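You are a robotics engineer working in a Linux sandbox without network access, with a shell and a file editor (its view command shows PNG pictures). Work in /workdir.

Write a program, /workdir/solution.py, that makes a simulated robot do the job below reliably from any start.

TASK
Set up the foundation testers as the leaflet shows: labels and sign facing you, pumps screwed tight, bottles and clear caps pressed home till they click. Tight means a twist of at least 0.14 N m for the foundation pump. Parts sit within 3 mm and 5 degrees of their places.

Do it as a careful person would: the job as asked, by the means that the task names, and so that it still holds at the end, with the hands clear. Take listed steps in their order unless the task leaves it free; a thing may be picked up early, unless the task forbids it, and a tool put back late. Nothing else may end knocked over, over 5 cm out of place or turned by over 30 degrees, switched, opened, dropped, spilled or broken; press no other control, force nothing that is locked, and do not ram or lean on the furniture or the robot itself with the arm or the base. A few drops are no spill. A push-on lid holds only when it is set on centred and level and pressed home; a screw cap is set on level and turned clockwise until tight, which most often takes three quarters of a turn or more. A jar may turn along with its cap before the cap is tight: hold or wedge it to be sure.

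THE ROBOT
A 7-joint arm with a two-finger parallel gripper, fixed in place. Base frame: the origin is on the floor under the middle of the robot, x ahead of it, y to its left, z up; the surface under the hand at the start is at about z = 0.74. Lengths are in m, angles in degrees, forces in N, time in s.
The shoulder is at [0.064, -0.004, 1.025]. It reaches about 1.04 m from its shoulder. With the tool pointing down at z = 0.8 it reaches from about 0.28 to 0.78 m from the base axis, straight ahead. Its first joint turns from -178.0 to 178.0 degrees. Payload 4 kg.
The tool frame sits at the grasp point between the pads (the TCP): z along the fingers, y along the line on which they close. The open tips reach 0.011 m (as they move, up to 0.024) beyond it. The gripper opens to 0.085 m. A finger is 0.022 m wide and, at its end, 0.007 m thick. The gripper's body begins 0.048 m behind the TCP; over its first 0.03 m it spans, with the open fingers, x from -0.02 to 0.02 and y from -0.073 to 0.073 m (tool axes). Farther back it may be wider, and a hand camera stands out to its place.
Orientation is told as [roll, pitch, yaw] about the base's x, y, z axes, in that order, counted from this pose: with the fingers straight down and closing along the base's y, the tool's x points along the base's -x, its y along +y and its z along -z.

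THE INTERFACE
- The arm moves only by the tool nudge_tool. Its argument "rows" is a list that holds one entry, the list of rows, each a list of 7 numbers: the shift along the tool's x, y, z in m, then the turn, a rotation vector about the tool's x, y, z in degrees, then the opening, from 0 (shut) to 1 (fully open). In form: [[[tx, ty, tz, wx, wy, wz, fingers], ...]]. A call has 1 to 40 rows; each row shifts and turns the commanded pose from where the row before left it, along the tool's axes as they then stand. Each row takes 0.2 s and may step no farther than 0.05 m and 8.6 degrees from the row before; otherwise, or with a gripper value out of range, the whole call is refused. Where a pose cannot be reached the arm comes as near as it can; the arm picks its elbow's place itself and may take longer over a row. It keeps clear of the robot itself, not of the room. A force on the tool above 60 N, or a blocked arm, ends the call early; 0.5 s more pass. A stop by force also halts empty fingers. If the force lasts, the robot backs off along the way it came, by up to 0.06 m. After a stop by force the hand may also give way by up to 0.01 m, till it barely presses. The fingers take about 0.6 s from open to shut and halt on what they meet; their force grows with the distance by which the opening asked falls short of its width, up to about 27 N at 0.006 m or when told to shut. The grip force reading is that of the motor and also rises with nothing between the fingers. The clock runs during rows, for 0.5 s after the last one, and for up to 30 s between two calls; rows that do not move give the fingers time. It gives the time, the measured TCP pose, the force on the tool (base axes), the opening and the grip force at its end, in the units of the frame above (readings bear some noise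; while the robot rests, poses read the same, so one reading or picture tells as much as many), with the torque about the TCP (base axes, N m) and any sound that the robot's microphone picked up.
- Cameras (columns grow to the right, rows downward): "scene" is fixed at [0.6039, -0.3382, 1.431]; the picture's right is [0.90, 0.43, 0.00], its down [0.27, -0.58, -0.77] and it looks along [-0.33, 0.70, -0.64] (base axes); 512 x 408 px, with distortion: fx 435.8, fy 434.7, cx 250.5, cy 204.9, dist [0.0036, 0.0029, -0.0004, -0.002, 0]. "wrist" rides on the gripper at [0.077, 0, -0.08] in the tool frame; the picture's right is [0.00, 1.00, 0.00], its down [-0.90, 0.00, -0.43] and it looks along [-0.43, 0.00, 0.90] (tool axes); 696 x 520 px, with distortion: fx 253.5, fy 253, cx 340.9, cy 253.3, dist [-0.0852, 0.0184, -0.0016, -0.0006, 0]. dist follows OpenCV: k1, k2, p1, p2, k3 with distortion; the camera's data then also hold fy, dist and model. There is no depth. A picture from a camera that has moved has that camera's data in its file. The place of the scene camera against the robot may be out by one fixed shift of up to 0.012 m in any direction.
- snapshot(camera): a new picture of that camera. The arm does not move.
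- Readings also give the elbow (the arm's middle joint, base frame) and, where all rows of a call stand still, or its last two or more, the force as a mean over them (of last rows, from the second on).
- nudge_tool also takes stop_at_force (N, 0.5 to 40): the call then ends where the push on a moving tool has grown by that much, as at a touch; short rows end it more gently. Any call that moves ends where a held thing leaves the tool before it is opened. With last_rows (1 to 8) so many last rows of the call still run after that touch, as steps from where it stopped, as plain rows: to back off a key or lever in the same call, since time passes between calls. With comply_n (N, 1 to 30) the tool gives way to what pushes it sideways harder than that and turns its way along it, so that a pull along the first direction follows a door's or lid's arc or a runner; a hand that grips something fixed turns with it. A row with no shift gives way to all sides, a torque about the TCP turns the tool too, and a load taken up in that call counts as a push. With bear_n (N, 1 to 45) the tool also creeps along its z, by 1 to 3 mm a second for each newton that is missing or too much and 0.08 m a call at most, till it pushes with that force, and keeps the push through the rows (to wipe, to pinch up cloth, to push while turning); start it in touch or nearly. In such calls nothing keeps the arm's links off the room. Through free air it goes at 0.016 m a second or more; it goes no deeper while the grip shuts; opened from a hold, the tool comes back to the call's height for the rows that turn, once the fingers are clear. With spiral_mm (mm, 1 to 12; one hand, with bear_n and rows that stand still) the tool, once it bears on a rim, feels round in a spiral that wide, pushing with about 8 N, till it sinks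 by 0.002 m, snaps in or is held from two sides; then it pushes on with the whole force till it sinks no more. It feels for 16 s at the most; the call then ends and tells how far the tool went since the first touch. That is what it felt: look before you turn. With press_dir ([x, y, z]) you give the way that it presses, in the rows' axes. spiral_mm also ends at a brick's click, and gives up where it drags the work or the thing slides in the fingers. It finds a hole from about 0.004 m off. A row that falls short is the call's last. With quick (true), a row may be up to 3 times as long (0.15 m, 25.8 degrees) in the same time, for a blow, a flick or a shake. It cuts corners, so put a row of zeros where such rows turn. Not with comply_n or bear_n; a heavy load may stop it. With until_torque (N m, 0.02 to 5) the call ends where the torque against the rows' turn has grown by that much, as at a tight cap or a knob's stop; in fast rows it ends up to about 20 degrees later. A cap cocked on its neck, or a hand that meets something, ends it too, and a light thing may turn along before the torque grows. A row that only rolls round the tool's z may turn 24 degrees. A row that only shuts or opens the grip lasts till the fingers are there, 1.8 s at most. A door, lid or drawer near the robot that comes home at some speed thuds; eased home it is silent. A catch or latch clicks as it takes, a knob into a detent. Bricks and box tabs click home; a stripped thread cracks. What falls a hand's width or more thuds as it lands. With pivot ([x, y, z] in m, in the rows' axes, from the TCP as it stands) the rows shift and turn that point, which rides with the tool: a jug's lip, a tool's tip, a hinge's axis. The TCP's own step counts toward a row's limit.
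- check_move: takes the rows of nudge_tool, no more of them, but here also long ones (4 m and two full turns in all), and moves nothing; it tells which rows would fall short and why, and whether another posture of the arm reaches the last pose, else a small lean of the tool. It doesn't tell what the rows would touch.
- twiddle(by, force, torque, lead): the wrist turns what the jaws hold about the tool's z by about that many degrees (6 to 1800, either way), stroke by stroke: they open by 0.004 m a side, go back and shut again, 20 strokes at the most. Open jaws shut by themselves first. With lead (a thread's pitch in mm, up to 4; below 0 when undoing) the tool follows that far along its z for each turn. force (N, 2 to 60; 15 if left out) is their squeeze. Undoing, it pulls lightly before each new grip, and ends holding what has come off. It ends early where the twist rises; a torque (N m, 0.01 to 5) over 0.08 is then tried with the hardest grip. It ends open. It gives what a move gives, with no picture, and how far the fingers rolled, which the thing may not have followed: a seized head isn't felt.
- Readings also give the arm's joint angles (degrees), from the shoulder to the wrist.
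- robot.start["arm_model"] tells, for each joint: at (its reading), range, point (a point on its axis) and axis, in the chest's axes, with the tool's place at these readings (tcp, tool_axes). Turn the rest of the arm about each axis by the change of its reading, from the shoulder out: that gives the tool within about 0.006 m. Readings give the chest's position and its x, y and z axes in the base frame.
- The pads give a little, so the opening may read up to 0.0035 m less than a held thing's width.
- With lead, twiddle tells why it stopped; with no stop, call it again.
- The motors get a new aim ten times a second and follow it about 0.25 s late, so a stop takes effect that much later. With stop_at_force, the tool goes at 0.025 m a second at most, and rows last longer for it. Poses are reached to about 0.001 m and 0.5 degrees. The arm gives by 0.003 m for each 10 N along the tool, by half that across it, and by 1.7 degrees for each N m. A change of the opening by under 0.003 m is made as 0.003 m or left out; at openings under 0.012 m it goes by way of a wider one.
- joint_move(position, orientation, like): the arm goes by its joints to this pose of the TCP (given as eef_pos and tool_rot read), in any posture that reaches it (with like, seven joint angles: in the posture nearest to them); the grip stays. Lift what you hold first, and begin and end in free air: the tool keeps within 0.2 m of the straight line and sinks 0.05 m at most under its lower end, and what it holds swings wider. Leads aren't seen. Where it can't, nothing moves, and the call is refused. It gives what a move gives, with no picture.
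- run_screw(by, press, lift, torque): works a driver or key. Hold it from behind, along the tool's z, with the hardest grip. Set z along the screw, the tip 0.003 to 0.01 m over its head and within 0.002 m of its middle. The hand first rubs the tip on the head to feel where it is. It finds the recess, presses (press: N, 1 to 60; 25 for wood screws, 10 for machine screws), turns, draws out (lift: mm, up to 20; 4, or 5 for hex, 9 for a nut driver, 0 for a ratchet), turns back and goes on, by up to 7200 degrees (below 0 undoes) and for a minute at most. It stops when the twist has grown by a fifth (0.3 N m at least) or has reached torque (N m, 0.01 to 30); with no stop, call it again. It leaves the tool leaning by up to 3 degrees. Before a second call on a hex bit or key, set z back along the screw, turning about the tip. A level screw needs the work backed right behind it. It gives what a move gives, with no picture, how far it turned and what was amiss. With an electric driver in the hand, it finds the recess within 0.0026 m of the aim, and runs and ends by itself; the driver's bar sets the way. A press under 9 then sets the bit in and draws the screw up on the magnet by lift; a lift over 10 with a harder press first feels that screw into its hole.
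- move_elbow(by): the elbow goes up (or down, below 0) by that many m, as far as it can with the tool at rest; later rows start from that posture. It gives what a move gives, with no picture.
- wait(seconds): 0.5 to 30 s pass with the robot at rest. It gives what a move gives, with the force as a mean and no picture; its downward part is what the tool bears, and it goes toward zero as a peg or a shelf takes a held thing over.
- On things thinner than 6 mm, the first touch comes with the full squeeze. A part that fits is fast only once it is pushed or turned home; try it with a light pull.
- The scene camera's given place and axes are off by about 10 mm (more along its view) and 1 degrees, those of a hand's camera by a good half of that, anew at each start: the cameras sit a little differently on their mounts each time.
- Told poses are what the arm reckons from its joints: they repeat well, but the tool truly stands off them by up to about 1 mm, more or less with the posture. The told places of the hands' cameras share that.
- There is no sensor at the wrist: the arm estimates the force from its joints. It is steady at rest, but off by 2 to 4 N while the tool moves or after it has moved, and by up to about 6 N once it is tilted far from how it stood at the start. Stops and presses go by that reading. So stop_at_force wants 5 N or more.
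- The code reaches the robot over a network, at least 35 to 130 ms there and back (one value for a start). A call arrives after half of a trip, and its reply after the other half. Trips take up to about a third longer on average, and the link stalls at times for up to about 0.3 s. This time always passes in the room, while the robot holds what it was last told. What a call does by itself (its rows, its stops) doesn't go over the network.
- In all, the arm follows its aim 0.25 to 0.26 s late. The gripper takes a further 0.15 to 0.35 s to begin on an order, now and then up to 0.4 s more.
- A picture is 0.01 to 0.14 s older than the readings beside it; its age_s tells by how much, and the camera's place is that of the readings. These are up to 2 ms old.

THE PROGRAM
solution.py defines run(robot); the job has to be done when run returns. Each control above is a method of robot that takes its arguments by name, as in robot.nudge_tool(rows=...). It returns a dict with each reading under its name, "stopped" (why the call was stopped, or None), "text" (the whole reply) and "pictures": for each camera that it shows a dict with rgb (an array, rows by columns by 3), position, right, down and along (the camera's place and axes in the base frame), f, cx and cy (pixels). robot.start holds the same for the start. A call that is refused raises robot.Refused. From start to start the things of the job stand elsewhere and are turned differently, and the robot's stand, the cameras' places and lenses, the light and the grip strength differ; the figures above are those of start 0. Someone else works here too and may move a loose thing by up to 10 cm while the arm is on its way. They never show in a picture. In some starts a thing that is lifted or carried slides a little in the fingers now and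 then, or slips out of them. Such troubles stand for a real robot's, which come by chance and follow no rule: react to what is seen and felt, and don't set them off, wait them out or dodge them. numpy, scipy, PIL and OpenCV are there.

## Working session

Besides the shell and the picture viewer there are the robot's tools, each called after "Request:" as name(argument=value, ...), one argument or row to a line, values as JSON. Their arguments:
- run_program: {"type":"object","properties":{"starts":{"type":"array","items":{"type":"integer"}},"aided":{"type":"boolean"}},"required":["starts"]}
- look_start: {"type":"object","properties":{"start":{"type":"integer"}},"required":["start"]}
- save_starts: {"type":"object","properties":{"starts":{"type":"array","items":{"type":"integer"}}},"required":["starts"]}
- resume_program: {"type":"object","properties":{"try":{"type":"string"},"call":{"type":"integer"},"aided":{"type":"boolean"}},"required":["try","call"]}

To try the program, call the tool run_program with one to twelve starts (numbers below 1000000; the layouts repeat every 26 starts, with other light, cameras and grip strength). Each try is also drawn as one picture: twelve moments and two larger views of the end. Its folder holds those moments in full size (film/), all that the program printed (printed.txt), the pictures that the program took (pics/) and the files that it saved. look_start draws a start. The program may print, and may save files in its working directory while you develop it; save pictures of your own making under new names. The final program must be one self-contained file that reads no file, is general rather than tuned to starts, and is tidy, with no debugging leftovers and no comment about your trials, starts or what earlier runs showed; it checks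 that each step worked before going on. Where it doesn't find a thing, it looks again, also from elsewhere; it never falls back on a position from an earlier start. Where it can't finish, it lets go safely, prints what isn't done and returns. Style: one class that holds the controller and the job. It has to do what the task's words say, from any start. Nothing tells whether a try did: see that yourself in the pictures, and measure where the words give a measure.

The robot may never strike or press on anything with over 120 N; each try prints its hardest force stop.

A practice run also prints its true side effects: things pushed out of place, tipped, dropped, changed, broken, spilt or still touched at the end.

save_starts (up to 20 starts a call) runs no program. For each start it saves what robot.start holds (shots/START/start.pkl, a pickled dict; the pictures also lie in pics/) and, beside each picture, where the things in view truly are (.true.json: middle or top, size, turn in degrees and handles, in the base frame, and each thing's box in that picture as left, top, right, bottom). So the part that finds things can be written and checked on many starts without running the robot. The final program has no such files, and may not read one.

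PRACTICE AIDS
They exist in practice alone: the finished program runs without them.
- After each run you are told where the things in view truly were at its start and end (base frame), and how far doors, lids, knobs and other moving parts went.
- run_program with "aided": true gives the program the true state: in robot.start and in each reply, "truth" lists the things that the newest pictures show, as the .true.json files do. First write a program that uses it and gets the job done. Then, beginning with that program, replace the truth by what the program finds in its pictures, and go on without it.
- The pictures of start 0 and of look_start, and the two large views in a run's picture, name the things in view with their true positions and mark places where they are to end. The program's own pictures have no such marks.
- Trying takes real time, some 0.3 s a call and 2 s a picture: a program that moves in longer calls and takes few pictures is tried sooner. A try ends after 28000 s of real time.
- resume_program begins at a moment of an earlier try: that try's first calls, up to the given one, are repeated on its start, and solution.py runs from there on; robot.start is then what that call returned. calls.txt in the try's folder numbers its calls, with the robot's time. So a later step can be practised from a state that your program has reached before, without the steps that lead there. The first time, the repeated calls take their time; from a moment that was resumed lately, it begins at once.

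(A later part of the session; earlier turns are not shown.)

```bash
cd /workdir; cat src/e_see.py
```

```text
    # ---------------------------------------------------------------- seeing

    def hand_view(self, picture):
        """A view of the hand's camera, with the fingers and what they hold masked out."""
        view = make_view(picture, self.mount_error, self.red_gain)
        fingers = hand_balls(self.width)[0]
        masks = np.split(fingers[fingers[:, 2] > -0.045], 2) + ([self.load_balls(self.load)] if self.load else [])
        for balls in masks:
            around = balls[:, None, :3] + (balls[:, None, 3:] + 0.004) * np.vstack([np.eye(3), -np.eye(3)])
            pixels = project(view, around.reshape(-1, 3) @ self.rot.T + self.pos)
            cv2.fillConvexPoly(view.hidden, cv2.convexHull(pixels.astype(np.int32)), 1)
        view.hidden[HAND_ROW:] = 1
        return view

    def snapshot(self):
        return self.hand_view(self.robot.snapshot(camera="wrist")["pictures"]["wrist"])

    def shows_table(self, view, points, items):
        """Whether the rays through these points would reach the table past the given things."""
        way = points - view.pos
        free = way[..., 2] < 0
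        if self.table:
            free &= in_line_of_sight(self.table, view.pos, points)
        for item in items:
            if item.kind != "keep out" and free.any():
                free[free] = ~in_line_of_sight(item, view.pos, points[free])
        return free

    def find_edges(self, view, item, reach, standing_for):
        """Where a thing's outline is seen against the table, and how many points were looked for."""
        points, directions, normals = outline(view, item)
        others = [grown(other, 0.002) for other in self.obstacles(item, standing_for)]
        wanted = self.shows_table(view, points + 0.002 * normals, others + [item])
        image, level = np.maximum(view.blueness, -0.1), TABLE_BLUENESS
        if item.kind == "tray":
            # Its glossy sides mirror the table, and black has no hue to speak of.
            wanted &= points[:, 2] > TABLE_Z + item.shape[0][1] - 1e-4
            image, level = view.rgb[..., 2] - view.rgb[..., 0], 50
        if not wanted.any():
            return np.zeros((0, 3)), np.zeros((0, 2)), np.zeros((0, 2)), 0
        points, directions, normals = points[wanted], directions[wanted], normals[wanted]
        pixels = project(view, points)
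        across = unit(project(view, points + 1e-3 * directions) - pixels)[:, ::-1] * (1, -1)
        across *= np.sign(((project(view, points + 1e-3 * normals) - pixels) * across).sum(1))[:, None]
        offsets, slopes = find_steps(view, image, pixels, across, reach)
        seen = slopes > 0.045 * level
        return points[seen], (pixels + offsets[:, None] * across)[seen], across[seen], np.isfinite(slopes).sum()

    def fit(self, item, views, reaches=(5, 3, 2), calibrate=False, standing_for=None):
        """Shift and turn a thing, and mend the camera's mount if asked, till its outline meets the edges.

        It gets its support, the share of its outline that was confirmed, and its weight, the evidence for it.
        """
        def moved(points, values):
            return (points - pivot) @ turn(2, values[2]).T + pivot + (values[0], values[1], 0)

        def misses(values):
            if calibrate:
                for view in views:
                    remount(view, values[4:])
            return values[3] + np.concatenate([
                ((project(view, moved(points, values)) - pixels) * across).sum(1)
                for view, (points, pixels, across, _) in zip(views, edges)])

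        scale = np.array([0.003, 0.003, 3, 0.3] + ([0.01] * 3 + [0.02] * 3) * calibrate)
        for reach in reaches:
            pivot = middle(item)
            edges = [self.find_edges(view, item, reach, standing_for) for view in views]
            start = np.r_[np.zeros(4), self.mount_error[:6 * calibrate]]
            values = least_squares(lambda v: np.r_[misses(v), 0.3 * v / scale], start,
                                   loss="soft_l1", f_scale=0.3, x_scale=scale, max_nfev=15).x
            item.pos, item.rot = moved(item.pos, values), turn(2, values[2]) @ item.rot
            confirmed, looked_for = (np.abs(misses(values)) < 0.6 * reach).sum(), sum(edge[3] for edge in edges)
            item.support = confirmed / max(looked_for, 1)
            item.weight = confirmed - CHANCE_SUPPORT * looked_for
            if calibrate:
                self.mount_error = values[4:]
        return item

    def spot_tray(self, view):
        """The dark oblong on the blue table in one picture, roughly, and how well it fits."""
        steps = np.arange(-1, 1, 2 * CELL)
        cells = np.stack(np.meshgrid(steps[len(steps) // 3:], steps, [TABLE_Z + 0.02], indexing="ij"), -1)[:, :, 0]
        blue = view.blueness > 0.6 * TABLE_BLUENESS
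        grey = view.rgb.mean(2)
        dark = (grey < 0.8 * np.median(grey[blue])) & ~blue if blue.any() else blue
        blue, dark = (np.nan_to_num(sample(view, np.float32(mask), project(view, cells))) for mask in (blue, dark))
        steps = np.arange(-40, 41) * 2 * CELL
        patch = np.stack(np.meshgrid(steps, steps, [0.015], indexing="ij"), -1)[:, :, 0]
        best = 0, None
        for heading in range(-90, 90, 5):
            distance = distance_to(thing("tray", (0, 0, 0), turn(2, heading)), patch)
            inside, around = np.float32(distance < 0), np.float32((distance > 0.012) & (distance < 0.04))
            score = cv2.filter2D(dark, -1, inside / inside.sum()) * cv2.filter2D(blue, -1, around / around.sum())
            if score.max() > best[0]:
                pos = cells.reshape(-1, 3)[score.argmax()] - 0.02 * UP
                best = score.max(), thing("tray", pos, turn(2, heading + 180 * (turn(2, heading)[:, 0] @ pos < 0)))
        return best

    def map_table(self, views, known):
        """A map in the tray's frame of how solid each cell is (NaN if unseen), and in how many views."""
        x, y = np.arange(-0.3, 0.32, CELL), np.arange(-0.42, 0.42, CELL)
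        cells = np.stack(np.meshgrid(x, y, [MAP_HEIGHT], indexing="ij"), -1)[:, :, 0] @ self.tray.rot.T + self.tray.pos
        solid = np.full(cells.shape[:2], np.nan, np.float32)
        count = np.zeros(cells.shape[:2], int)
        for view in views:
            here = 1 - sample(view, view.blueness, project(view, cells)) / TABLE_BLUENESS
            seen = np.isfinite(here)
            seen[seen] = self.shows_table(view, cells[seen], [grown(item, 0.003) for item in known])
            solid[seen] = np.fmin(solid[seen], here[seen])
            count += seen
        return cells, solid, count

    def place_model(self, model, cell, heading):
        """A copy of a model that stands at the origin, moved to a cell of the map."""
        rot = self.tray.rot @ turn(2, heading)
        return thing(model.kind, cell - MAP_HEIGHT * UP + rot @ model.pos, rot @ model.rot, model.shape)

    def find_fixtures(self, views):
        """Find the table's edges, the leaflet, the pump rack and the sign in its rest."""
        self.table = self.rack = self.rest = self.sign = None
        self.surroundings = []
        cells, solid, _ = self.map_table(views, [self.tray])
        blue = cv2.morphologyEx(np.uint8(solid < 0.4), cv2.MORPH_OPEN, np.ones((7, 7), np.uint8))
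        labels = cv2.connectedComponents(blue)[1]
        top = (cells[labels == np.bincount(labels[labels > 0]).argmax()] - self.tray.pos) @ self.tray.rot
        low, high = np.percentile(top, [0.05, 99.95], axis=0)
        self.table = thing("table", self.at(*(low + high)[:2] / 2), self.tray.rot,
                           ((-0.001, 0, *(high - low)[:2] / 2),))
        on_table = distance_to(self.table, cells - MAP_HEIGHT * UP) < 0.001
        evidence = np.float32(np.nan_to_num(2 * np.clip(solid, 0, 1) - 1) * on_table)
        for kind, headings in (("leaflet", range(-12, 13, 3)), ("rack", range(-30, 31, 5)), ("rest", range(-45, 46, 5))):
            model = thing(kind, (0, 0, 0), np.eye(3), LEAFLET_FOOT if kind == "leaflet" else None)
            score, heading = match(evidence, model, headings, 0.012)
            best = np.unravel_index(score.argmax(), score.shape)
            item = self.place_model(model, cells[best], heading[best])
            if kind == "leaflet":
                item.pos -= item.rot[:, 0] * LEAFLET_FOOT[0][2]
                item.rot = item.rot @ turn(1, LEAFLET_LEAN)
                item.shape = SHAPES[kind]
                item.pos += item.rot[:, 0] * item.shape[0][2]
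                self.surroundings = [item, self.keep_out(0, -0.67, 0.5, 0.3, 0.2)]
            else:
                setattr(self, kind, item)
            evidence[distance_to(item, cells) < 0.004] = 0
        self.place_sign_model()
        self.fit(self.rack, views, (8, 5, 3, 2))
        self.fit(self.rest, views, (8, 5, 3, 2))
        self.place_sign_model()

    def place_sign_model(self):
        self.sign = thing("sign", self.rest.pos + REST_FLOOR * UP, self.rest.rot)

    def keep_out(self, x, y, half_x, half_y, height):
        return thing("keep out", self.at(x, y), self.tray.rot, ((0, height, half_x, half_y),))

    def guesses(self, cells, solid):
        """Poses of parts that might explain what a map shows."""
        def peaks(score, least):
            places = np.argwhere((score > least) & (score == cv2.dilate(score, np.ones((11, 11)))))
            return sorted(map(tuple, places), key=lambda place: -score[place])[:6]

        solid = np.clip(solid, 0, 1)
        for kind in ("bottle", "pump"):
            score, heading = match(np.nan_to_num(2 * solid - 1), flat(kind), range(0, 360, 10), 0.008)
            for place in peaks(score, 0.2):
                yield from (self.place_model(flat(kind), cells[place], heading[place] + flip) for flip in (0, 180))
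        model = thing("bottle", (0, 0, 0), np.eye(3))
        score, heading = match(np.nan_to_num(2 * solid - 1), model, range(0, 90, 10), 0.008)
        yield from (self.place_model(model, cells[place], heading[place]) for place in peaks(score, 0.5))
        opaque = cv2.dilate(cv2.erode(np.uint8(solid > 0.85), np.ones((2, 2))), np.ones((5, 5))) > 0
        faint = np.where(opaque, 0, np.minimum(np.nan_to_num(solid), 0.45))
        model = thing("cap", (0, 0, 0), np.eye(3))
        for place in peaks(match(faint, model, [0], 0.014)[0], 0.04):
            yield self.place_model(model, cells[place], 0)
            yield from (self.place_model(flat("cap"), cells[place], heading) for heading in range(0, 180, 45))

    def find_parts(self, views, parked):
        """Find the loose parts on the table: of guesses that overlap, the best confirmed one stands."""
        self.loose = list(parked)
        cells, solid, _ = self.map_table(views, self.obstacles())
        guesses = [self.fit(guess, views, (5, 3)) for guess in self.guesses(cells, solid)]
        guesses = [self.fit(guess, views, (3, 2)) for guess in guesses if guess.support > 0.3]
        for part in sorted(guesses, key=lambda guess: -guess.weight):
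            spine = part.pos + np.outer(np.linspace(0.15, 0.85, 5), part.rot[:, 2] * LENGTH[part.kind])
            apart = all(distance_to(other, spine).min() > 0.003 for other in self.loose)
            if apart and part.weight > 20 and self.missing(part.kind):
                self.loose.append(part)
        for part in self.loose[len(parked):]:
            self.fit(part, views, (3, 2))
            self.note_tone(part, views)

    def colours(self, view, item, points):
        """The colours on a patch of a thing's surface, or None where it is not all in sight."""
        colours = sample(view, view.rgb, project(view, points))
        ends = points[[0, 0, -1, -1], [0, -1, 0, -1]]
        hidden = any(in_line_of_sight(other, end, view.pos[None]).any()
                     for other in self.obstacles(item) if other.kind != "keep out" for end in ends)
        return None if hidden or np.isnan(colours).any() else colours + 1

    def note_tone(self, part, views):
        """Note how pale a bottle's best lit face is against the table: much blue and little yellow."""
        if part.kind != "bottle":
            return
        for view, spin in product(views, range(0, 360, 90)):
            rot = part.rot @ turn(2, spin)
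            points = patch(part.pos, rot, 0.018, (-0.011, 0.011), (0.012, 0.055), 0.004)
            seen = rot[2, 0] > -0.5 + (not stands(part)) and unit(view.pos - points[0, 0]) @ rot[:, 0] > 0.3
            colours = self.colours(view, part, points) if seen else None
            table = view.rgb[view.blueness > 0.75 * TABLE_BLUENESS][::7]
            if colours is not None and len(table):
                _, green, blue = np.log(np.median(colours, (0, 1)) / np.median(table, 0))
                part.tones.append(2 * blue - green)

    def name_shades(self):
        """Share the shades that are still wanted among the loose bottles."""
        bottles = [part for part in self.loose if part.kind == "bottle"]
        wanted = [shade for shade in POCKETS if shade not in self.home["bottle"]]
        tones = [np.percentile(part.tones, 20) if part.tones else np.nan for part in bottles]
        best = min(permutations(wanted, len(bottles)),
                   key=lambda shades: np.nansum([(TONES[shade] - tone) ** 2 for shade, tone in zip(shades, tones)]))
        for part, shade in zip(bottles, best):
            part.shade = shade

    def print_on_face(self, view, bottle, rot):
        """How much fine print there is on that face of a bottle toward which rot's x points."""
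        colours = self.colours(view, bottle, patch(bottle.pos, rot, 0.018, (-0.012, 0.012), (0.014, 0.056), 0.0005))
        if colours is None:
            return np.nan
        fine = cv2.GaussianBlur(np.log(colours.mean(2) + 10), (0, 0), 1.2)
        detail = fine - cv2.GaussianBlur(fine, (0, 0), 4)
        return np.abs(detail - detail.mean(0)).mean()

    @staticmethod
    def end_fullness(view, cap, end):
        """How full a cap's tint is just inside an end (0 or 1) seen edge on; at the shut end it is fainter."""
        across = unit(np.cross(cap.pos - view.pos, cap.rot[:, 2]))
        along = end * LENGTH["cap"] + (1 - 2 * end) * np.arange(-0.007, 0.011, 0.00025)
        points = cap.pos + along[:, None, None] * cap.rot[:, 2] + np.linspace(-0.011, 0.011, 45)[:, None] * across
        tint = np.log(sample(view, view.rgb, project(view, points)) + 12) @ (1, 1, -2)
        profile = np.sort(tint, 1)[:, 12:-8].mean(1)
        outside, inside = profile[:12].mean(), profile[-16:].mean()
        if not inside - outside > 0.05:
            return np.nan
        profile = (profile - outside) / (inside - outside)
        edge = np.flatnonzero(profile[:-14] < 0.3)[-1]
        return profile[edge + 8:edge + 14].mean()
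```

```bash
cd /workdir; cat src/f_look.py
```

```text
    # ---------------------------------------------------------------- looking about

    def look(self, target, eyes, extra, subject=None, facing=None):
        """A view of a point from the handiest of these places for the camera, or None."""
        free = np.ones(len(eyes), bool)
        for item in self.obstacles(subject) if facing is None else []:
            free &= ~in_line_of_sight(item, target, eyes) | (item.kind == "keep out")
        if not free.any():
            return None
        index, heading, tilt = np.array(list(product(np.flatnonzero(free), range(0, 360, 15), range(-30, 31, 15)))).T
        rot = pointing_down(heading) @ turn(1, tilt)
        sight = apply(np.swapaxes(rot, 1, 2), target - eyes[index]) @ CAMERA_AXES
        across, down = np.degrees(np.arctan2(sight[:, :2], sight[:, 2:])).T
        extra = extra[index] + np.abs(tilt) / 20 + (across / 30) ** 2
        if facing is not None:
            extra += np.abs(wrap(heading - facing)) / 20
        framed = np.flatnonzero((np.abs(across) < 42) & (down > -34) & (down < 4))
        pos, rot = (eyes[index] - rot @ (CAMERA + CAMERA_AXES @ self.mount_error[:3]))[framed], rot[framed]
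        cost, postures = self.rate(pos, rot, (0,), FULL_OPENING, [grown(item, 0.008) for item in self.obstacles()])
        cost += extra[framed]
        if not np.isfinite(cost).any():
            return None
        if self.opening < FULL_OPENING:
            self.set_opening(FULL_OPENING)
        self.travel(*(values[cost.argmin()] for values in (pos, rot, postures)))
        return self.snapshot()

    def look_down(self, x, y, height, facing):
        """A view of the table from a place in the tray's frame, or from one nearer or higher."""
        eye = self.at(x, y, height)
        inward, higher = np.array(list(product((0, 0.04, 0.08, 0.14), (0, 0.03, 0.07)))).T
        eyes = eye - np.outer(inward, unit(eye * (1, 1, 0))) + np.outer(higher, UP)
        facing += bearing(self.tray.rot[:, 0])
        target = eye - turn(2, facing) @ (0.2 * height, 0, height)
        return self.look(target, eyes, 30 * (inward + higher), facing=facing)

    def look_across(self, item, point, side, distances=(0.13, 0.16, 0.2, 0.25, 0.3)):
        """A view of a point on a thing from the given side, or else from above or the other side."""
        slant, distance = np.array(list(product((25, 12, 38, 0, -15, -30), distances))).T
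        ways = np.outer(np.sin(np.radians(slant)), side) + np.outer(np.cos(np.radians(slant)), UP)
        return self.look(point, point + distance[:, None] * ways, np.abs(slant - 25) / 20 + 20 * distance, item)

    def find_tray(self):
        """Find the tray roughly in the scene or from where the hand is, then better from above."""
        for _ in range(3):
            self.red_gain, self.mount_error = None, np.zeros(6)
            scene = make_view(self.robot.snapshot(camera="scene")["pictures"]["scene"], np.zeros(6))
            score, self.tray = max(self.spot_tray(scene), self.spot_tray(self.snapshot()), key=lambda spot: spot[0])
            if score > 0.4:
                self.surroundings = [self.keep_out(0, 0, 0.5, 0.6, 0.18)]
                view = self.look_down(*HIGH_VIEWS[0])
                score, self.tray = self.spot_tray(view) if view else (0, None)
                if score > 0.4 and self.fit(self.tray, [view], (14, 14, 10, 5)).support > 0.7:
                    self.red_gain = view.red_gain
                    self.surroundings = [self.keep_out(0, 0, 0.5, 0.6, 0.18), self.keep_out(0.4, 0, 0.19, 0.5, 0.3)]
                    return
            self.move(self.aim_pos + (-0.03, -0.06, 0.04))
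        raise RuntimeError("the tray was not found")

    def views_from(self, places):
        return [view for view in (self.look_down(*place) for place in places) if view]

    def views_of_blind_spots(self, views):
        """More views, of those parts of the table that the given ones show least."""
        cells, _, count = self.map_table(views, self.obstacles())
        blind = (count < 2 + self.setbacks // 2) & (distance_to(self.table, cells - MAP_HEIGHT * UP) < 0.001)
        for item in self.obstacles():
            blind &= distance_to(item, cells) > 0.008
        blind = cv2.blur(np.float32(blind), (25, 25))
        heading, slant, distance = np.array(list(product(range(0, 360, 30), (8, 20, 35, 50), (0.22, 0.28, 0.36)))).T
        ways = distance[:, None] * (turn(2, heading) @ turn(1, slant))[..., 2]
        more = []
        for _ in range(4):
            target = cells.reshape(-1, 3)[blind.argmax()]
            blind[np.linalg.norm(cells - target, axis=-1) < 0.1] = 0
            for side in (1, -1):
                more.append(self.look(target, target + ways, 5 * distance + 6 * side * (ways @ self.tray.rot[:, 1])))
        return [view for view in more if view]

    def missing(self, kind):
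        return len(POCKETS) - len(self.home[kind]) - sum(part.kind == kind for part in self.loose)

    def survey(self):
        """Look the whole table over; the first time, also learn how the camera sits on the hand."""
        first = self.table is None
        if first:
            self.find_tray()
        parked = [part for part in self.loose if on_rack(part)]
        views = self.views_from(HIGH_VIEWS)
        if first:
            if self.fit(self.tray, views, (14, 10, 5, 3, 2), calibrate=True).support < 0.7:
                raise RuntimeError("the views of the tray do not agree")
        self.find_fixtures(views)
        if first:
            views += self.views_from(LOW_VIEWS)
            self.fit(self.tray, views, (3, 2, 2), calibrate=True)
            self.find_fixtures(views)
        self.find_parts(views, parked)
        if any(self.missing(kind) for kind in LENGTH):
            self.find_parts(views + self.views_of_blind_spots(views), parked)
        self.name_shades()

    def end_views(self, part, sense):
        """A close view across each end of a part, from opposite sides."""
        side = sense * np.cross(part.rot[:, 0 if stands(part) else 2], UP)
        return [self.look_across(part, part.pos + end * LENGTH[part.kind] * part.rot[:, 2], side * (1 - 2 * end))
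                for end in (0, 1)]

    def inspect(self, part):
        """Look at a loose part from near by, to settle how it lies and which end is which."""
        views = self.end_views(part, 1)
        seen = [view for view in views if view]
        options = [thing(part.kind, part.pos, part.rot) for _ in range(1 + (part.kind != "cap" and not stands(part)))]
        for option in options[1:]:
            reverse(option)
        if seen:
            best = max((self.fit(option, seen, (12, 8, 5, 3), standing_for=part) for option in options),
                       key=lambda option: option.weight)
            if best.weight < 0 or np.linalg.norm(middle(best) - middle(part)) > 0.012:
                raise RuntimeError(f"the {part.kind} is not where it was seen")
            part.pos, part.rot = best.pos, best.rot
        self.note_tone(part, seen)
        self.name_shades()
        if part.kind == "cap" and not stands(part) and not part.way_known:
            self.find_open_end(part, views)

    def find_open_end(self, cap, views):
        """Turn a lying cap's frame so that its z runs from the open end to the shut one."""
        lead = 0
        for sense in (-1, 1, 0):
            fullness = [self.end_fullness(view, cap, end) if view else np.nan for end, view in enumerate(views)]
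            lead += np.nansum((np.array(fullness) - END_FULLNESS) * (1, -1))
            if abs(lead) > 0.1 or not sense:
                break
            views = self.end_views(cap, sense)
        if lead < 0:
            reverse(cap)
        cap.way_known = True

    def check_still_there(self, item):
        """See from where the hand is that a thing has not been moved."""
        seen = thing(item.kind, item.pos, item.rot)
        self.fit(seen, [self.snapshot()], (6, 4), standing_for=item)
        shift = np.linalg.norm(middle(seen) - middle(item))
        if seen.weight < -8 or (seen.weight > 8 and shift > 0.008):
            raise RuntimeError(f"the {item.kind} has been moved")

    def look_round(self, part):
        """Look at an upright part from four sides, to settle where it stands; gives the views."""
        sides = part.rot @ turn(2, np.arange(0, 360, 90))
        sides = sides[np.argsort(wrap(bearing(sides[..., 0]) - bearing(part.pos)))]
        heading, slant, distance = np.array(list(product((0, -18, 18), (45, 55, 35), (0.12, 0.15, 0.19)))).T
        ways = distance[:, None] * (turn(2, heading) @ turn(1, slant))[..., 2]
        extra = np.abs(heading) / 30 + np.abs(slant - 48) / 15 + 25 * distance
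        targets = part.pos + sides @ (RADIUS[part.kind], 0, max(0.02, LENGTH[part.kind] - 0.046 + 0.03 * (part.kind == "pump")))
        views = [self.look(target, target + ways @ rot.T, extra, part) for target, rot in zip(targets, sides)]
        views = [view for view in views if view]
        seen = thing(part.kind, part.pos, part.rot)
        if views and self.fit(seen, views, (25, 16, 8, 5, 3), standing_for=part).weight < -8:
            self.forget(part)
            raise RuntimeError(f"the {part.kind} does not stand where it was left")
        if views and seen.weight > 8:
            part.pos, part.rot = seen.pos, seen.rot
        return views

    def find_label(self, bottle):
        """Look at the faces of an upright bottle, and turn its frame so that the label faces -x."""
        views = self.look_round(bottle)
        faces = bottle.rot @ turn(2, np.arange(0, 360, 90))
        scores = np.full(len(faces), np.nan)
        for view in views:
            face = (faces[..., 0] @ (view.pos - bottle.pos)).argmax()
            scores[face] = self.print_on_face(view, bottle, faces[face])
        blank = np.sort(scores[np.isfinite(scores)])[:-1]
        if len(blank) < 2 or np.nanmax(scores) < max(0.01, 1.5 * blank.max()):
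            return False
        bottle.rot = faces[np.nanargmax(scores)] @ turn(2, 180)
        return True

    def inspect_sign(self):
        """Look at both ends of the sign from near by, to settle where it stands in its rest."""
        front, length = -self.sign.rot[:, 0], self.sign.rot[:, 1] * SHAPES["sign"][0][3]
        views = [self.look_across(self.sign, self.sign.pos + end * length + 0.05 * UP, side * front, (0.2, 0.24, 0.3))
                 for end, side in ((1, 1), (1, -1), (-1, -1), (-1, 1))]
        views = [view for view in views if view]
        if not views or self.fit(self.sign, views, (12, 8, 5, 3)).weight < 0:
            raise RuntimeError("the sign is not where it was seen")
```

```bash
cd /workdir; cat src/g_job.py src/final_run.txt src/y_dev.py src/z_truth.py x8.py off.py lg.sh sb.sh
```

```text
    # ---------------------------------------------------------------- handling

    def take(self, grip):
        """Take a part and lift it clear."""
        part = grip.load.item
        if grip.opening > self.opening:
            self.set_opening(grip.opening)
        self.travel(grip.pos + RISES[-1] * UP, grip.rot, grip.posture)
        if grip.opening < self.opening:
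            self.set_opening(grip.opening)
        if part is self.sign or not on_rack(part):
            self.check_still_there(self.rest if part is self.sign else part)
        self.move(grip.pos, stop_at_force=12)
        if self.pos[2] - grip.pos[2] > 0.003:
            self.move(grip.pos, step=0.003, stop_at_force=10)
        if self.pos[2] - grip.pos[2] > 0.003:
            raise RuntimeError(f"the fingers met something on their way to the {part.kind}")
        self.set_opening(0)
        if not -0.004 < self.width - grip.load.width < 0.003 or self.width < 0.001:
            self.set_opening(grip.opening)
            raise RuntimeError(f"the fingers did not get the {part.kind}")
        self.load = grip.load
        self.load.pos = self.load.pos + self.rot.T @ (grip.pos - self.pos) * (1, 0, 1)
        self.load.origin = Record(pos=self.pos.copy(), rot=grip.rot, posture=grip.posture, opening=grip.opening,
                                  part_pos=part.pos, part_rot=part.rot, hover=RISES[-1])
        self.rise(RISES[-1], step=0.012)

    def carry(self, release):
        """Bring the held part over its place."""
        release.pos = release.part_pos - release.rot @ self.load.pos
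        self.travel(release.pos + release.hover * UP, release.rot, release.posture)

    def height_over(self, release):
        return self.pos[2] - release.pos[2]

    def feel_down(self, release, height):
        """Lower the held part to a height over its place, or till it meets something; gives its height."""
        for _ in range(2):
            goal = np.r_[self.aim_pos[:2], release.pos[2] + height]
            if not self.move(goal, step=0.003, stop_at_force=6)["stopped"] or self.height_over(release) < 0.003:
                break
        return self.height_over(release)

    def feel_into(self, release, mouth):
        """Lower a pump's dip tube or the sign's edge into a hole, feeling about for its mouth."""
        kind = self.load.item.kind
        across = unit(self.rot[:, 1] * (1, 1, 0))
        inside = max(mouth - 0.022, 0.004)
        for probe in PROBES[kind]:
            shift = 0.001 * (probe[0] * np.cross(across, UP) + probe[1] * across)
            self.settle(release.pos + shift + (mouth + 0.01) * UP)
            if self.feel_down(release, inside) < inside + 0.004:
                break
            self.rise(mouth + 0.01 - self.height_over(release), step=0.015)
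        else:
            raise RuntimeError(f"the {kind} did not find its hole")
        if kind == "pump":
            self.move(release.pos + 0.01 * UP, step=0.003, stop_at_force=8)

    def press(self, force, **options):
        self.send([STILL] * 15, bear_n=force, **options)

    def let_go(self, release):
        """Open the fingers, note where the part stays, and draw the hand away."""
        load, self.load = self.load, None
        load.item.pos, load.item.rot = release.part_pos, release.part_rot
        load.item.doubt = np.cross(self.rot[:, 1], UP)
        self.set_opening(release.opening)
        self.rise(release.hover, step=0.015)

    def put(self, release):
        """Set the held part down, gently."""
        kind = self.load.item.kind
        self.carry(release)
        if release.part_pos[2] > TABLE_Z + 0.05 or (kind == "pump" and release.part_rot[2, 2] > 0.5):
            self.check_still_there(self.rack)
        if kind in PARKING_MOUTHS and release.part_rot[2, 2] > 0.5:
            self.feel_into(release, PARKING_MOUTHS[kind])
        else:
            self.settle(release.pos + 0.018 * UP)
        if not -0.01 < self.feel_down(release, -0.012) < 0.017:
            raise RuntimeError(f"the {kind} did not come down where it should")
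        self.let_go(release)

    def turn_on_rack(self, bottle):
        """Stand a bottle anew, turned, so that its faces can be seen."""
        grips = sorted(self.top_grips(bottle), key=lambda grip: grip.cost)
        release = grips and self.stand_release(grips[0].load, self.rack_places(bottle))
        if release:
            self.take(grips[0])
            self.put(release)

    def stand_up(self, part):
        """Stand a part upright on the rack, by way of the open table if it lies awkwardly."""
        for _ in range(4):
            self.inspect(part)
            if upright(part):
                return
            plan = self.plan_righting(part)
            shift = (not plan or plan[0].cost > 8) and self.plan_shift(part)
            if plan and (not shift or plan[0].cost < shift[0].cost + 3):
                self.take(plan[0])
                return self.put(plan[1])
            neighbours = [other for other in self.loose if other is not part and not stands(other)
                          and np.linalg.norm(middle(other) - middle(part)) < 0.1]
            shift = shift or next(filter(None, map(self.plan_shift, neighbours)), None)
            if not shift:
                break
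            self.take(shift[0])
            self.put(shift[1])
        raise RuntimeError(f"no grip was found on the {part.kind}")

    def recover(self):
        """After a setback: put back what is held and draw the hand away."""
        if self.load:
            try:
                self.rise(np.clip(TABLE_Z + 0.24 - self.pos[2], 0, RISES[-1]), step=0.015)
                self.put(self.load.origin)
            except RuntimeError:
                self.set_down_here()
        self.hold_here()
        self.rise(np.clip(TABLE_Z + 0.22 - self.pos[2], 0, 0.08), stop_at_force=20)

    def set_down_here(self):
        """Lower what is held till it rests on something, and let go."""
        load, self.load = self.load, None
        if load:
            self.move(np.r_[self.aim_pos[:2], TABLE_Z + 0.025], step=0.004, stop_at_force=7)
            self.set_opening(load.width + 0.02)
            self.forget(load.item)

    # ---------------------------------------------------------------- the job

    def bring_home(self, part, shade):
        """Take an upright part or the sign and hold it over its seat."""
        plan = self.plan_fitting(part, shade)
        if not plan:
            raise RuntimeError(f"the hand cannot bring the {part.kind} to its place")
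        grip, release = plan
        self.take(grip)
        self.carry(release)
        self.clicked = False
        return release

    def click_home(self, release):
        """Press the held part home till it clicks; if the grip does not serve, the finger tips press on its top."""
        part = self.load.item
        if self.height_over(release) > 0.012:
            self.press(24, spiral_mm=5)
        if not self.clicked:
            if self.height_over(release) > 0.012:
                raise RuntimeError(f"the {part.kind} did not find its seat")
            self.press(26)
        self.let_go(release)
        if not self.clicked:
            self.set_opening(0)
            self.move(part.pos + (LENGTH[part.kind] + TIP + 0.002) * UP, stop_at_force=10)
            self.press(36)
            self.rise(0.03)
        if not self.clicked:
            raise RuntimeError(f"the {part.kind} did not click home")

    def seat_bottle(self, bottle, shade):
        if not self.find_label(bottle):
            self.turn_on_rack(bottle)
            if not self.find_label(bottle):
                raise RuntimeError("the bottle's label was not found")
        release = self.bring_home(bottle, shade)
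        self.settle(release.pos + (MOUTHS["bottle"] + 0.012) * UP)
        self.feel_down(release, 0.003)
        self.click_home(release)

    def twist(self, degrees, **options):
        """Turn the pump by the wrist's strokes; gives how far the fingers rolled."""
        lead = THREAD_PITCH_MM * np.sign(degrees)
        reply = self.take_reading(self.robot.twiddle(by=degrees, force=25, lead=float(lead), **options))
        self.hold_here()
        return abs(reply["fingers rolled"])

    def screw_on_pump(self, pump, shade):
        release = self.bring_home(pump, shade)
        self.feel_into(release, MOUTHS["pump"])
        if self.feel_down(release, -0.003) > 0.004:
            self.press(9, spiral_mm=4)
        if self.height_over(release) > 0.012:
            raise RuntimeError("the pump's collar did not reach the thread")
        self.set_opening(self.load.width + 0.008)
        self.settle(release.pos)
        self.set_opening(0)
        self.press(5)
        load, self.load = self.load, None
        rolls = [self.twist(1200, torque=PUMP_TORQUE)]
        while rolls[-1] > 40 and len(rolls) < 4:
            rolls.append(self.twist(360, torque=PUMP_TORQUE))
        self.load = load
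        if rolls[-1] > 40 or sum(rolls) < 200:
            self.twist(-1200)
            self.set_opening(0)
            raise RuntimeError("the pump did not screw tight")
        release.part_pos = release.part_pos - THREAD_DEPTH * UP
        self.let_go(release)

    def push_on_cap(self, cap, shade):
        release = self.bring_home(cap, shade)
        self.settle(release.pos + (MOUTHS["cap"] + 0.012) * UP)
        if self.feel_down(release, 0.003) > MOUTHS["cap"] - 0.005:
            self.rise(0.02, step=0.01)
            self.put(self.load.origin)
            reverse(cap)
            raise RuntimeError("the cap is the wrong way up")
        self.click_home(release)

    def set_up_sign(self):
        self.inspect_sign()
        release = self.bring_home(self.sign, None)
        self.feel_into(release, MOUTHS["sign"])
        self.move(self.aim_pos + SIGN_LEAN * self.tray.rot[:, 0])
        if abs(self.feel_down(release, -0.008)) > 0.006:
            raise RuntimeError("the sign did not go down into its slot")
        self.let_go(release)
        self.home["sign"].append("slot")

    def wanted(self, kind):
        """The pockets that are ready for a part of this kind and still lack it."""
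        ready = {"bottle": POCKETS, "pump": self.home["bottle"], "cap": self.home["pump"], "sign": ["slot"]}[kind]
        return [shade for shade in ready if shade not in self.home[kind]]

    def fit_next(self, kind):
        """Bring one more part of a kind to its place: an upright one, or else the handiest."""
        if kind == "sign":
            return self.set_up_sign()
        parts = [part for part in self.loose if part.kind == kind]
        if not parts:
            raise RuntimeError(f"no loose {kind} was found")
        plans = [None if stands(part) else self.plan_righting(part) for part in parts]
        costs = [-1 if stands(part) else plan[0].cost if plan else 50 + self.chance.random()
                 for part, plan in zip(parts, plans)]
        part = parts[np.argmin(costs)]
        if not upright(part) or not on_rack(part):
            self.stand_up(part)
        elif kind != "bottle":
            self.look_round(part)
        shade = part.shade or self.wanted(kind)[0]
        {"bottle": self.seat_bottle, "pump": self.screw_on_pump, "cap": self.push_on_cap}[kind](part, shade)
        self.forget(part)
        self.fitted.append(part)
        self.home[kind].append(shade)

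    def do_step(self, kind):
        """One step of the leaflet; after a setback the table is looked over and the step taken up again."""
        stale = self.table is None
        self.setbacks = 0
        while self.wanted(kind) and self.setbacks < 6:
            try:
                if stale:
                    self.survey()
                    stale = False
                self.fit_next(kind)
                self.setbacks = 0
            except (RuntimeError, self.robot.Refused) as setback:
                print(f"Setback: {setback}.")
                self.setbacks += 1
                stale = True
                self.recover()

    def do_job(self):
        for kind in self.home:
            self.do_step(kind)
        self.rise(max(0.0, TABLE_Z + 0.27 - self.pos[2]))
        left = [f"the {shade} {kind}" for kind in LENGTH for shade in POCKETS if shade not in self.home[kind]]
        left += ["the sign"] * (not self.home["sign"])
        print(f"Not done: {', '.join(left)}." if left else "The testers are set up.")


def run(robot):
    TesterJob(robot).do_job()

import pickle, time, traceback
np.set_printoptions(precision=4, suppress=True, linewidth=200)
LOG = open('log.txt', 'w')
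def log(*a): print(*a, file=LOG, flush=True)
class Spy:
    def __init__(s, r): s.r = r; s.n = 0
    def __getattr__(s, n):
        f = getattr(s.r, n)
        if n in ('start', 'Refused'): return f
        def g(**k):
            s.n += 1
            try: o = f(**k)
            except s.r.Refused as e:
                s.n -= 1; log('      REFUSED', n, e, np.round(k.get('like', 0))); raise
            ex = [l[:150] for l in o['text'].split('\n') if not l.startswith(('t:', 'eef', 'tool_rot', 'contact_f', 'wrist_t', 'width', 'gripper_f', 'joint', 'elbow', 'chest', 'truth', 'mean force', 'stops so'))]
            if n != 'snapshot' and (ex or 'bear_n' in k): log('      #%d %s %s z=%.4f F=%s w=%.4f' % (s.n, n, {a: b for a, b in k.items() if a not in ('rows', 'position', 'orientation', 'like')}, o['eef_pos'][2], o['contact_force'], o['width']), ex)
            if n == 'joint_move' and np.abs(np.array(k["like"]) - o["joint angles"]).max() > 25: log("      jm like", np.round(k["like"]), "got", o["joint angles"])
            if 'heard' in o['text'] and n == 'snapshot': log('      heard', o['text'][-80:])
            if n == 'snapshot': s.truth = o.get('truth') or []
            return o
        return g
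class Dev(TesterJob):
    SAVE = True
    def __init__(s, robot):
        TesterJob.__init__(s, Spy(robot)); s.T = {}; s.tag = ''
        if robot.start['t'] > 0: s.opening = s.width if robot.start['gripper_force'] < 5 else 0
    def snapshot(s):
        pic = s.robot.snapshot(camera='wrist')['pictures']['wrist']; v = s.hand_view(pic); v.n = s.robot.n
        s.remember()
        if s.SAVE: pickle.dump(dict(pic=pic, p=s.pos, R=s.rot, width=s.width, truth=s.robot.truth, tag=s.tag, mount=s.mount_error, gain=s.red_gain), open('v%04d_%s.pkl' % (s.robot.n, s.tag), 'wb'))
        return v
    def remember(s):
        for t in s.robot.truth:
            s.T = {k: u for k, u in s.T.items() if not (u['name'] == t['name'] and (np.linalg.norm(np.subtract(u['centre'], t['centre'])) < 0.01 or not t['name'].endswith(('pump', 'cap'))))}
            s.T[(t['name'], tuple(t['centre']))] = t
    def versus(s, it, T=None):
        L = [t for t in (T or s.T.values()) if t['name'].endswith(it.kind)]
        if not L: return it.kind + ' ?'
        t = min(L, key=lambda t: np.linalg.norm(middle(it) - t['centre'])); d = (t['centre'] - middle(it)) @ s.tray.rot * 1000
        h = bearing(it.rot[:, 0 if stands(it) else 2])
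        return '%s%s%s d(%.1f,%.1f,%.1f) y%.0f t%d s%.2f/%d' % (it.kind[:3], '^' * upright(it).item() + 'v' * int(it.rot[2, 2] < -.5), (it.shade or '?')[0] + '=' + t['name'].split()[1][0] + '%.2f' % np.percentile(it.tones or [9], 20) if it.kind == 'bottle' else '', *d, wrap(h - t['yaw']), t['tilt'], getattr(it, 'support', 0), getattr(it, 'weight', 0))
    def peek(s, it, tag):
        s.tag = tag; s.snapshot()
        if s.load: it = thing(it.kind, s.pos + s.rot @ s.load.pos, s.rot @ s.load.rot)
        log('   ', tag, '#%d' % s.robot.n, s.versus(it, s.robot.truth))
    def survey(s):
        s.tag = 'survey'; s.T = {}; t0 = time.time(); TesterJob.survey(s)
        rk = [t for t in s.T.values() if t['name'] == 'pump rack']
        log('survey #%d t=%.0f (%.0fs) gain %.2f tray sup %.2f yaw %.2f' % (s.robot.n, s.reply['t'], time.time() - t0, s.red_gain, s.tray.support, bearing(s.tray.rot[:, 0])), s.tray.pos, np.round(s.mount_error * ([1000] * 3 + [57.3] * 3), 1))
        for it in [s.rack, s.rest, s.sign] + s.loose: log('     ', s.versus(it), np.round((middle(it) - s.tray.pos) @ s.tray.rot, 3)[:2])
    def inspect(s, part):
        s.tag = 'inspect'; TesterJob.inspect(s, part); log('  inspect #%d' % s.robot.n, s.versus(part, s.robot.truth))
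    def look_round(s, part):
        s.tag = 'round'; v = TesterJob.look_round(s, part); log('  round #%d n=%d' % (s.robot.n, len(v)), s.versus(part, s.robot.truth)); return v
    def inspect_sign(s):
        s.tag = 'sign'; log('  sign before', s.versus(s.sign)); TesterJob.inspect_sign(s); log('  sign seen #%d' % s.robot.n, s.versus(s.sign, s.robot.truth))
    def end_fullness(s, v, cap, end):
        r = TesterJob.end_fullness(v, cap, end); log('      sharp', v.n, end, '%.3f' % r); return r
    def print_on_face(s, v, b, rot):
        r = TesterJob.print_on_face(s, v, b, rot); log('      print', v.n, '%.1f' % (r * 1000)); return r
    def find_label(s, b):
        r = TesterJob.find_label(s, b); log('  label', r, s.versus(b, s.robot.truth)); return r
    def fit(s, item, views, *a, **k):
        r = TesterJob.fit(s, item, views, *a, **k)
        if k.get('standing_for') and s.tag != 'inspect': log('      still', item.kind, 's%.2f/%d' % (r.support, r.weight), 'shift %.1f' % (1000 * np.linalg.norm(middle(r) - middle(k['standing_for']))))
        return r
    def take(s, g):
        s.tag = 'take'; log('  take #%d t=%.0f' % (s.robot.n, s.reply['t']), g.load.item.kind, 'cost %.1f lean %s open %.3f' % (g.cost, getattr(g, 'lean', '-'), g.opening), np.round(g.posture)); TesterJob.take(s, g)
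    def carry(s, r):
        TesterJob.carry(s, r); log('  carry cost %.1f w %.4f' % (getattr(r, 'cost', 0), s.width), np.round(r.posture)); s.peek(s.load.item, 'held')
    def let_go(s, r):
        it = s.load.item; log('  let go at %s' % np.round((s.pos - r.pos) @ s.tray.rot * 1000, 1)); TesterJob.let_go(s, r); s.peek(it, 'left')
    def fit_next(s, kind):
        log('== %s #%d t=%.0f' % (kind, s.robot.n, s.reply['t'])); s.dump()
        try: TesterJob.fit_next(s, kind)
        except RuntimeError as e:
            log('!! SETBACK #%d' % s.robot.n, e); raise
    def dump(s):
        pickle.dump({k: v for k, v in s.__dict__.items() if k not in ('robot', 'reply')}, open('state%04d.pkl' % s.robot.n, 'wb'))
    def restore(s, f):
        d = pickle.load(open(f, 'rb'))
        for k in ('pos', 'rot', 'angles', 'width', 'force'): d.pop(k, 0)
        s.__dict__.update(d)

def truth_world(J,things,rack=None,flip=()):
    T={t['name']:t for t in things}
    rk=rack or T['pump rack']; S=turn(2,rk['yaw']+90.)
    J.rack=thing('rack',np.r_[rk['centre'][:2],0.74],S)
    J.tray=thing('tray',J.rack.pos+S@[0.0362,0.2355,0],S)
    sg=T['tester sign']; G=turn(2,sg['yaw']+90.)
    J.sign=thing('sign',np.r_[sg['centre'][:2],0.744],G); J.rest=thing('rest',np.r_[sg['centre'][:2],0.74],G)
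    lf=T.get('leaflet'); foot=(S.T@(lf['centre']-J.tray.pos))*[1,1,0]-[0.0965,0,0] if lf else np.array([0.152,0,0])
    J.surroundings=[thing('leaflet',J.at(*foot)+S@turn(1,27.)@[0.05,0,0],S@turn(1,27.),((0,0.30,0.05,0.21),)),
                    thing('next',J.at(0.1,-0.6),S,((0,0.075,0.4,0.23),)),thing('posts',J.at(-0.13,-0.43),S,((0,0.19,0.07,0.025),))]
    J.loose=[]
    for i,t in enumerate(things):
        k={'bottle':'bottle','pump':'pump','cap':'cap'}.get(t['name'].split()[-1])
        if k:
            h=t['yaw']+(-90 if k=='pump' else 0)+(180 if i in flip and k!='bottle' else 0); R=lying(float(h))
            p=thing(k,np.r_[t['centre'][:2],0.74+RADIUS[k]]-R[:,2]*LENGTH[k]/2,R); p.name=t['name']; J.loose.append(p)
def run(robot):
    Dev(robot).do_job()
import pickle,time,json,glob,sys
exec(compile(''.join(open(f).read() for f in sorted(glob.glob('src/[a-x]_*.py'))+['src/z_truth.py']),'all','exec'))
open('all','w').write(''.join(open(f).read() for f in sorted(glob.glob('src/[a-x]_*.py'))+['src/z_truth.py']))
np.set_printoptions(precision=4, suppress=True, linewidth=200)
def loadviews(J,F):
    V=[];T={}
    for f in F:
        d=pickle.load(open(f,'rb')); J.pos,J.rot,J.width=d['p'],d['R'],d.get('width',0.085); V.append(J.hand_view(d['pic']))
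        for t in d['truth'] or []: T[(t['name'],tuple(t['centre']))]=t
    return V,list(T.values())
def job(s): return TesterJob(Record(start=pickle.load(open(f'shots/{s%26}/start.pkl','rb'))))
def nearest(T,it,word):
    L=[t for t in T if t['name'].endswith(word)]; return min(L,key=lambda t:np.linalg.norm(middle(it)-t['centre'])) if L else None
def saved(s):
    J=job(s); d,V,T=pickle.load(open(f'v/s{s}.pkl','rb')); J.__dict__.update(d); return J,V,T
SS=(0,1,2,7,9,14,16,20,22,25)
#!/bin/bash
# compact log: lg.sh run [from] [to]
cat runs/$1*/log.txt | grep -vE "^      (rac|res|sig|bot|pum|cap|print|sharp)" | sed -e "s/stopped in row [0-9]*: the force on the tool changed.*/TOUCH/" -e "s/nudge_tool //" -e "s/'//g" -e 's/  */ /g' | sed -n "${2:-1},${3:-1000}p" | cut -c1-${4:-190}
#!/bin/bash
# lines before each setback
./lg.sh $1 1 2000 ${3:-130} | grep -vE "^survey|let go|^ still ra" | grep -B${2:-4} SETBACK | uniq
```

View /workdir/start0/pics/000_scene.png

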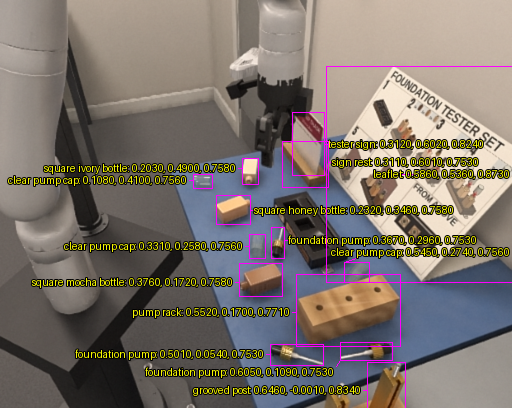

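```bash
cd /workdir; ls runs; ls runs/028_start52 | head -20; ls runs/028_start*/state*; ls shots; ls shots/0; cat mt.py
```

```text
002_start1
004_start0
005_start0
006_start0
007_start0
007_start1
008_start0
008_start1
008_start14
008_start16
008_start2
008_start20
008_start22
008_start25
008_start7
008_start9
009_start0
010_start0
011_start0
012_start0
013_start0
014_start0
015_start0
016_start0
017_start0
018_start0
019_start0
020_start13
020_start15
020_start18
020_start2
020_start6
021_start26
021_start35
022_start27
022_start28
022_start40
022_start42
022_start48
022_start51
023_start26
023_start27
023_start32
024_start26
025_start26
026_start26
027_start28
027_start48
027_start49
027_start50
028_start52
028_start58
028_start61
028_start66
028_start74
028_start77
calls.txt
film
film.png
log.txt
pics
printed.txt
solution.py
state0027.pkl
state0118.pkl
state0182.pkl
state0259.pkl
state0277.pkl
state0334.pkl
state0414.pkl
state0438.pkl
state0516.pkl
state0540.pkl
state0564.pkl
state0587.pkl
state0611.pkl
runs/028_start52/state0027.pkl
runs/028_start52/state0118.pkl
runs/028_start52/state0182.pkl
runs/028_start52/state0259.pkl
runs/028_start52/state0277.pkl
runs/028_start52/state0334.pkl
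runs/028_start52/state0414.pkl
runs/028_start52/state0438.pkl
runs/028_start52/state0516.pkl
runs/028_start52/state0540.pkl
runs/028_start52/state0564.pkl
runs/028_start52/state0587.pkl
runs/028_start52/state0611.pkl
runs/028_start52/state0635.pkl
runs/028_start52/state0644.pkl
runs/028_start52/state0686.pkl
runs/028_start52/state0733.pkl
runs/028_start58/state0028.pkl
runs/028_start58/state0086.pkl
runs/028_start58/state0157.pkl
runs/028_start58/state0240.pkl
runs/028_start58/state0298.pkl
runs/028_start58/state0353.pkl
runs/028_start58/state0441.pkl
runs/028_start58/state0506.pkl
runs/028_start58/state0551.pkl
runs/028_start58/state0618.pkl
runs/028_start61/state0053.pkl
runs/028_start61/state0118.pkl
runs/028_start61/state0177.pkl
runs/028_start61/state0280.pkl
runs/028_start61/state0310.pkl
runs/028_start61/state0353.pkl
runs/028_start61/state0383.pkl
runs/028_start61/state0406.pkl
runs/028_start61/state0435.pkl
runs/028_start61/state0443.pkl
runs/028_start61/state0503.pkl
runs/028_start61/state0560.pkl
runs/028_start61/state0630.pkl
runs/028_start61/state0679.pkl
runs/028_start61/state0741.pkl
runs/028_start61/state0820.pkl
runs/028_start61/state0863.pkl
runs/028_start61/state0903.pkl
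runs/028_start66/state0027.pkl
runs/028_start66/state0085.pkl
runs/028_start66/state0149.pkl
runs/028_start66/state0174.pkl
runs/028_start66/state0255.pkl
runs/028_start66/state0309.pkl
runs/028_start66/state0339.pkl
runs/028_start66/state0368.pkl
runs/028_start66/state0417.pkl
runs/028_start66/state0478.pkl
runs/028_start66/state0510.pkl
runs/028_start66/state0558.pkl
runs/028_start66/state0583.pkl
runs/028_start66/state0609.pkl
runs/028_start66/state0632.pkl
runs/028_start66/state0658.pkl
runs/028_start66/state0685.pkl
runs/028_start66/state0693.pkl
runs/028_start66/state0734.pkl
runs/028_start66/state0780.pkl
runs/028_start74/state0029.pkl
runs/028_start74/state0091.pkl
runs/028_start74/state0147.pkl
runs/028_start74/state0263.pkl
runs/028_start74/state0348.pkl
runs/028_start74/state0403.pkl
runs/028_start74/state0440.pkl
runs/028_start74/state0482.pkl
runs/028_start74/state0522.pkl
runs/028_start74/state0568.pkl
runs/028_start74/state0620.pkl
runs/028_start74/state0629.pkl
runs/028_start74/state0682.pkl
runs/028_start74/state0755.pkl
runs/028_start74/state0804.pkl
runs/028_start74/state0856.pkl
runs/028_start74/state0908.pkl
runs/028_start74/state0962.pkl
runs/028_start74/state1017.pkl
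runs/028_start74/state1066.pkl
runs/028_start74/state1111.pkl
runs/028_start77/state0030.pkl
runs/028_start77/state0063.pkl
runs/028_start77/state0122.pkl
runs/028_start77/state0185.pkl
runs/028_start77/state0264.pkl
runs/028_start77/state0315.pkl
runs/028_start77/state0401.pkl
runs/028_start77/state0487.pkl
runs/028_start77/state0533.pkl
runs/028_start77/state0576.pkl
runs/028_start77/state0619.pkl
runs/028_start77/state0653.pkl
runs/028_start77/state0683.pkl
runs/028_start77/state0713.pkl
runs/028_start77/state0743.pkl
runs/028_start77/state0770.pkl
0
1
10
11
12
13
14
15
16
17
18
19
2
20
21
22
23
24
25
3
4
5
6
7
8
9
pics
start.pkl
import pickle,sys,glob,numpy as np,cv2
def mont(files,crop=None,scale=1,cols=3,out='v/a.png'):
    ims=[]
    for f in files:
        im=pickle.load(open(f,'rb'))['pic']['rgb']
        if crop: im=im[crop[1]:crop[3],crop[0]:crop[2]]
        im=cv2.resize(im,None,fx=scale,fy=scale,interpolation=cv2.INTER_CUBIC).copy()
        cv2.putText(im,f.split('/')[-2][-7:]+' '+f.split('/')[-1][:-4],(3,14),0,0.45,(255,255,0),1); ims.append(im)
    while len(ims)%cols: ims.append(ims[0]*0)
    cv2.imwrite(out,np.vstack([np.hstack(ims[i:i+cols]) for i in range(0,len(ims),cols)])[...,::-1])
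if __name__=='__main__':
    crop=eval(sys.argv[1]); fs=[sorted(glob.glob('runs/%s*/v%04d_*.pkl'%(a.split(':')[0],int(a.split(':')[1]))))[0] for a in sys.argv[4:]]
    mont(fs,crop,float(sys.argv[2]),int(sys.argv[3]))
```

```bash
cd /workdir; ./sb.sh 028_start66 6 200 | head -90
```

```text
 take #134 t=263 bottle cost 1.1 lean - open 0.076 [-10. 40. -40. 80. 26. 70. 146.]
 carry cost 0.2 w 0.0364 [32. 35. 0. 89. -0. 56. 13.]
 held #143 bot^?=m9.00 d(-0.0,0.7,-0.7) y89 t0 s0.00/0
 #146 {bear_n: 26} z=0.8121 F=[-2.7, -2.4, 25.8] w=0.0360 [heard: snap]
 left #149 bot^m=m-1.00 d(1.5,1.1,0.5) y89 t0 s0.85/171
== bottle #149 t=296
!! SETBACK #156 the bottle is not where it was seen
--
 carry cost 1.6 w 0.0256 [ 71. 42. 0. 87. 9. 65. -114.]
 held #274 pum d(0.2,1.4,0.7) y-89 t90 s0.00/0
 #276 {stop_at_force: 6} z=0.7712 F=[0.3, -0.5, 2.4] w=0.0256 ["TOUCH
 left #279 pum d(-0.6,1.4,0.0) y-90 t90 s0.68/97
 inspect #285 pum d(0.4,1.7,0.0) y-90 t90 s0.68/97
 take #285 t=565 pump cost 5.6 lean 52.0 open 0.046 [ 91. 57. 0. 78. -144. -86. 32.]
!! SETBACK #290 no clear way for the arm
== pump #309 t=610
 inspect #315 pum d(0.4,1.5,0.0) y-90 t90 s0.76/136
 take #315 t=635 pump cost 6.2 lean 52.0 open 0.046 [ 91. 57. 0. 78. -143. -86. 32.]
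!! SETBACK #320 no clear way for the arm
== pump #339 t=680
 inspect #345 pum d(0.5,1.7,0.0) y-90 t90 s0.79/148
 take #345 t=708 pump cost 6.4 lean 52.0 open 0.046 [ 91. 57. 0. 78. -144. -86. 32.]
!! SETBACK #350 no clear way for the arm
--
 REFUSED joint_move it found no way there; nothing moved [103. 23. 38. 110. -49. 6. -75.]
 REFUSED joint_move it found no way there; nothing moved [102. 23. 37. 110. -52. 3. -70.]
 #458 {} z=1.0153 F=[1.6, -1.5, -1.7] w=0.0853 ["stopped in row 1: the arm was blocked (arm near the robots body); the commanded pose is now the measured one"]
 REFUSED joint_move it found no way there; nothing moved [101. 24. 33. 111. -59. -4. -61.]
 REFUSED joint_move it found no way there; nothing moved [102. 24. 35. 110. -56. -1. -66.]
 #459 {} z=1.0151 F=[1.3, -1.4, -1.5] w=0.0853 ["out of reach, approached as far as the arm can: row 1 (row 1: the arm would meet the robots body; short by 0.009 m and 4.0 degrees)"]
!! SETBACK #459 the arm did not get where it was sent
--
 REFUSED joint_move it found no way there; nothing moved [ 98. 22. 35. 110. -40. 14. -89.]
 REFUSED joint_move it found no way there; nothing moved [104. 23. 40. 110. -45. 9. -80.]
 REFUSED joint_move it found no way there; nothing moved [101. 23. 38. 110. -43. 11. -84.]
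 REFUSED joint_move it found no way there; nothing moved [104. 23. 40. 110. -45. 9. -80.]
 #491 {} z=1.0037 F=[1.9, -2.0, -1.4] w=0.0853 ["stopped in row 2: the arm was blocked (arm near the robots body); the commanded pose is now the measured one"]
!! SETBACK #491 the arm did not get where it was sent
--
 #553 {bear_n: 5} z=0.8495 F=[0.0, 0.1, 4.0] w=0.0252 []
 #554 twiddle {by: 1200, force: 25, lead: 3.0, torque: 0.26} z=0.8449 F=[0.7, -1.3, 0.2] w=0.0385 [fingers rolled: 860.0, strokes: 6]
 #555 twiddle {by: 360, force: 25, lead: 3.0, torque: 0.26} z=0.8459 F=[1.0, -1.2, -0.1] w=0.0389 [fingers rolled: 31.0, strokes: 2, stopped: the twist at the wrist rose to the torque asked for]
 left #558 pum^ d(1.5,1.1,0.3) y-105 t0 s0.79/213
== pump #558 t=1299
 inspect #564 pum d(1.6,1.3,0.0) y90 t90 s0.72/121
!! SETBACK #564 no grip was found on the pump
== pump #583 t=1348
 inspect #589 pum d(1.6,1.6,0.0) y90 t90 s0.75/143
!! SETBACK #589 no grip was found on the pump
== pump #609 t=1410
 inspect #613 pum d(1.8,1.3,0.0) y90 t90 s0.74/147
!! SETBACK #613 no grip was found on the pump
== pump #632 t=1458
 inspect #638 pum d(1.7,1.4,0.0) y90 t90 s0.73/134
!! SETBACK #638 no grip was found on the pump
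== pump #658 t=1521
 inspect #666 pum d(1.6,1.2,0.0) y90 t90 s0.70/126
!! SETBACK #666 no grip was found on the pump
== pump #685 t=1587
 inspect #692 pum d(1.7,1.4,0.0) y90 t90 s0.74/154
!! SETBACK #692 no grip was found on the pump
```

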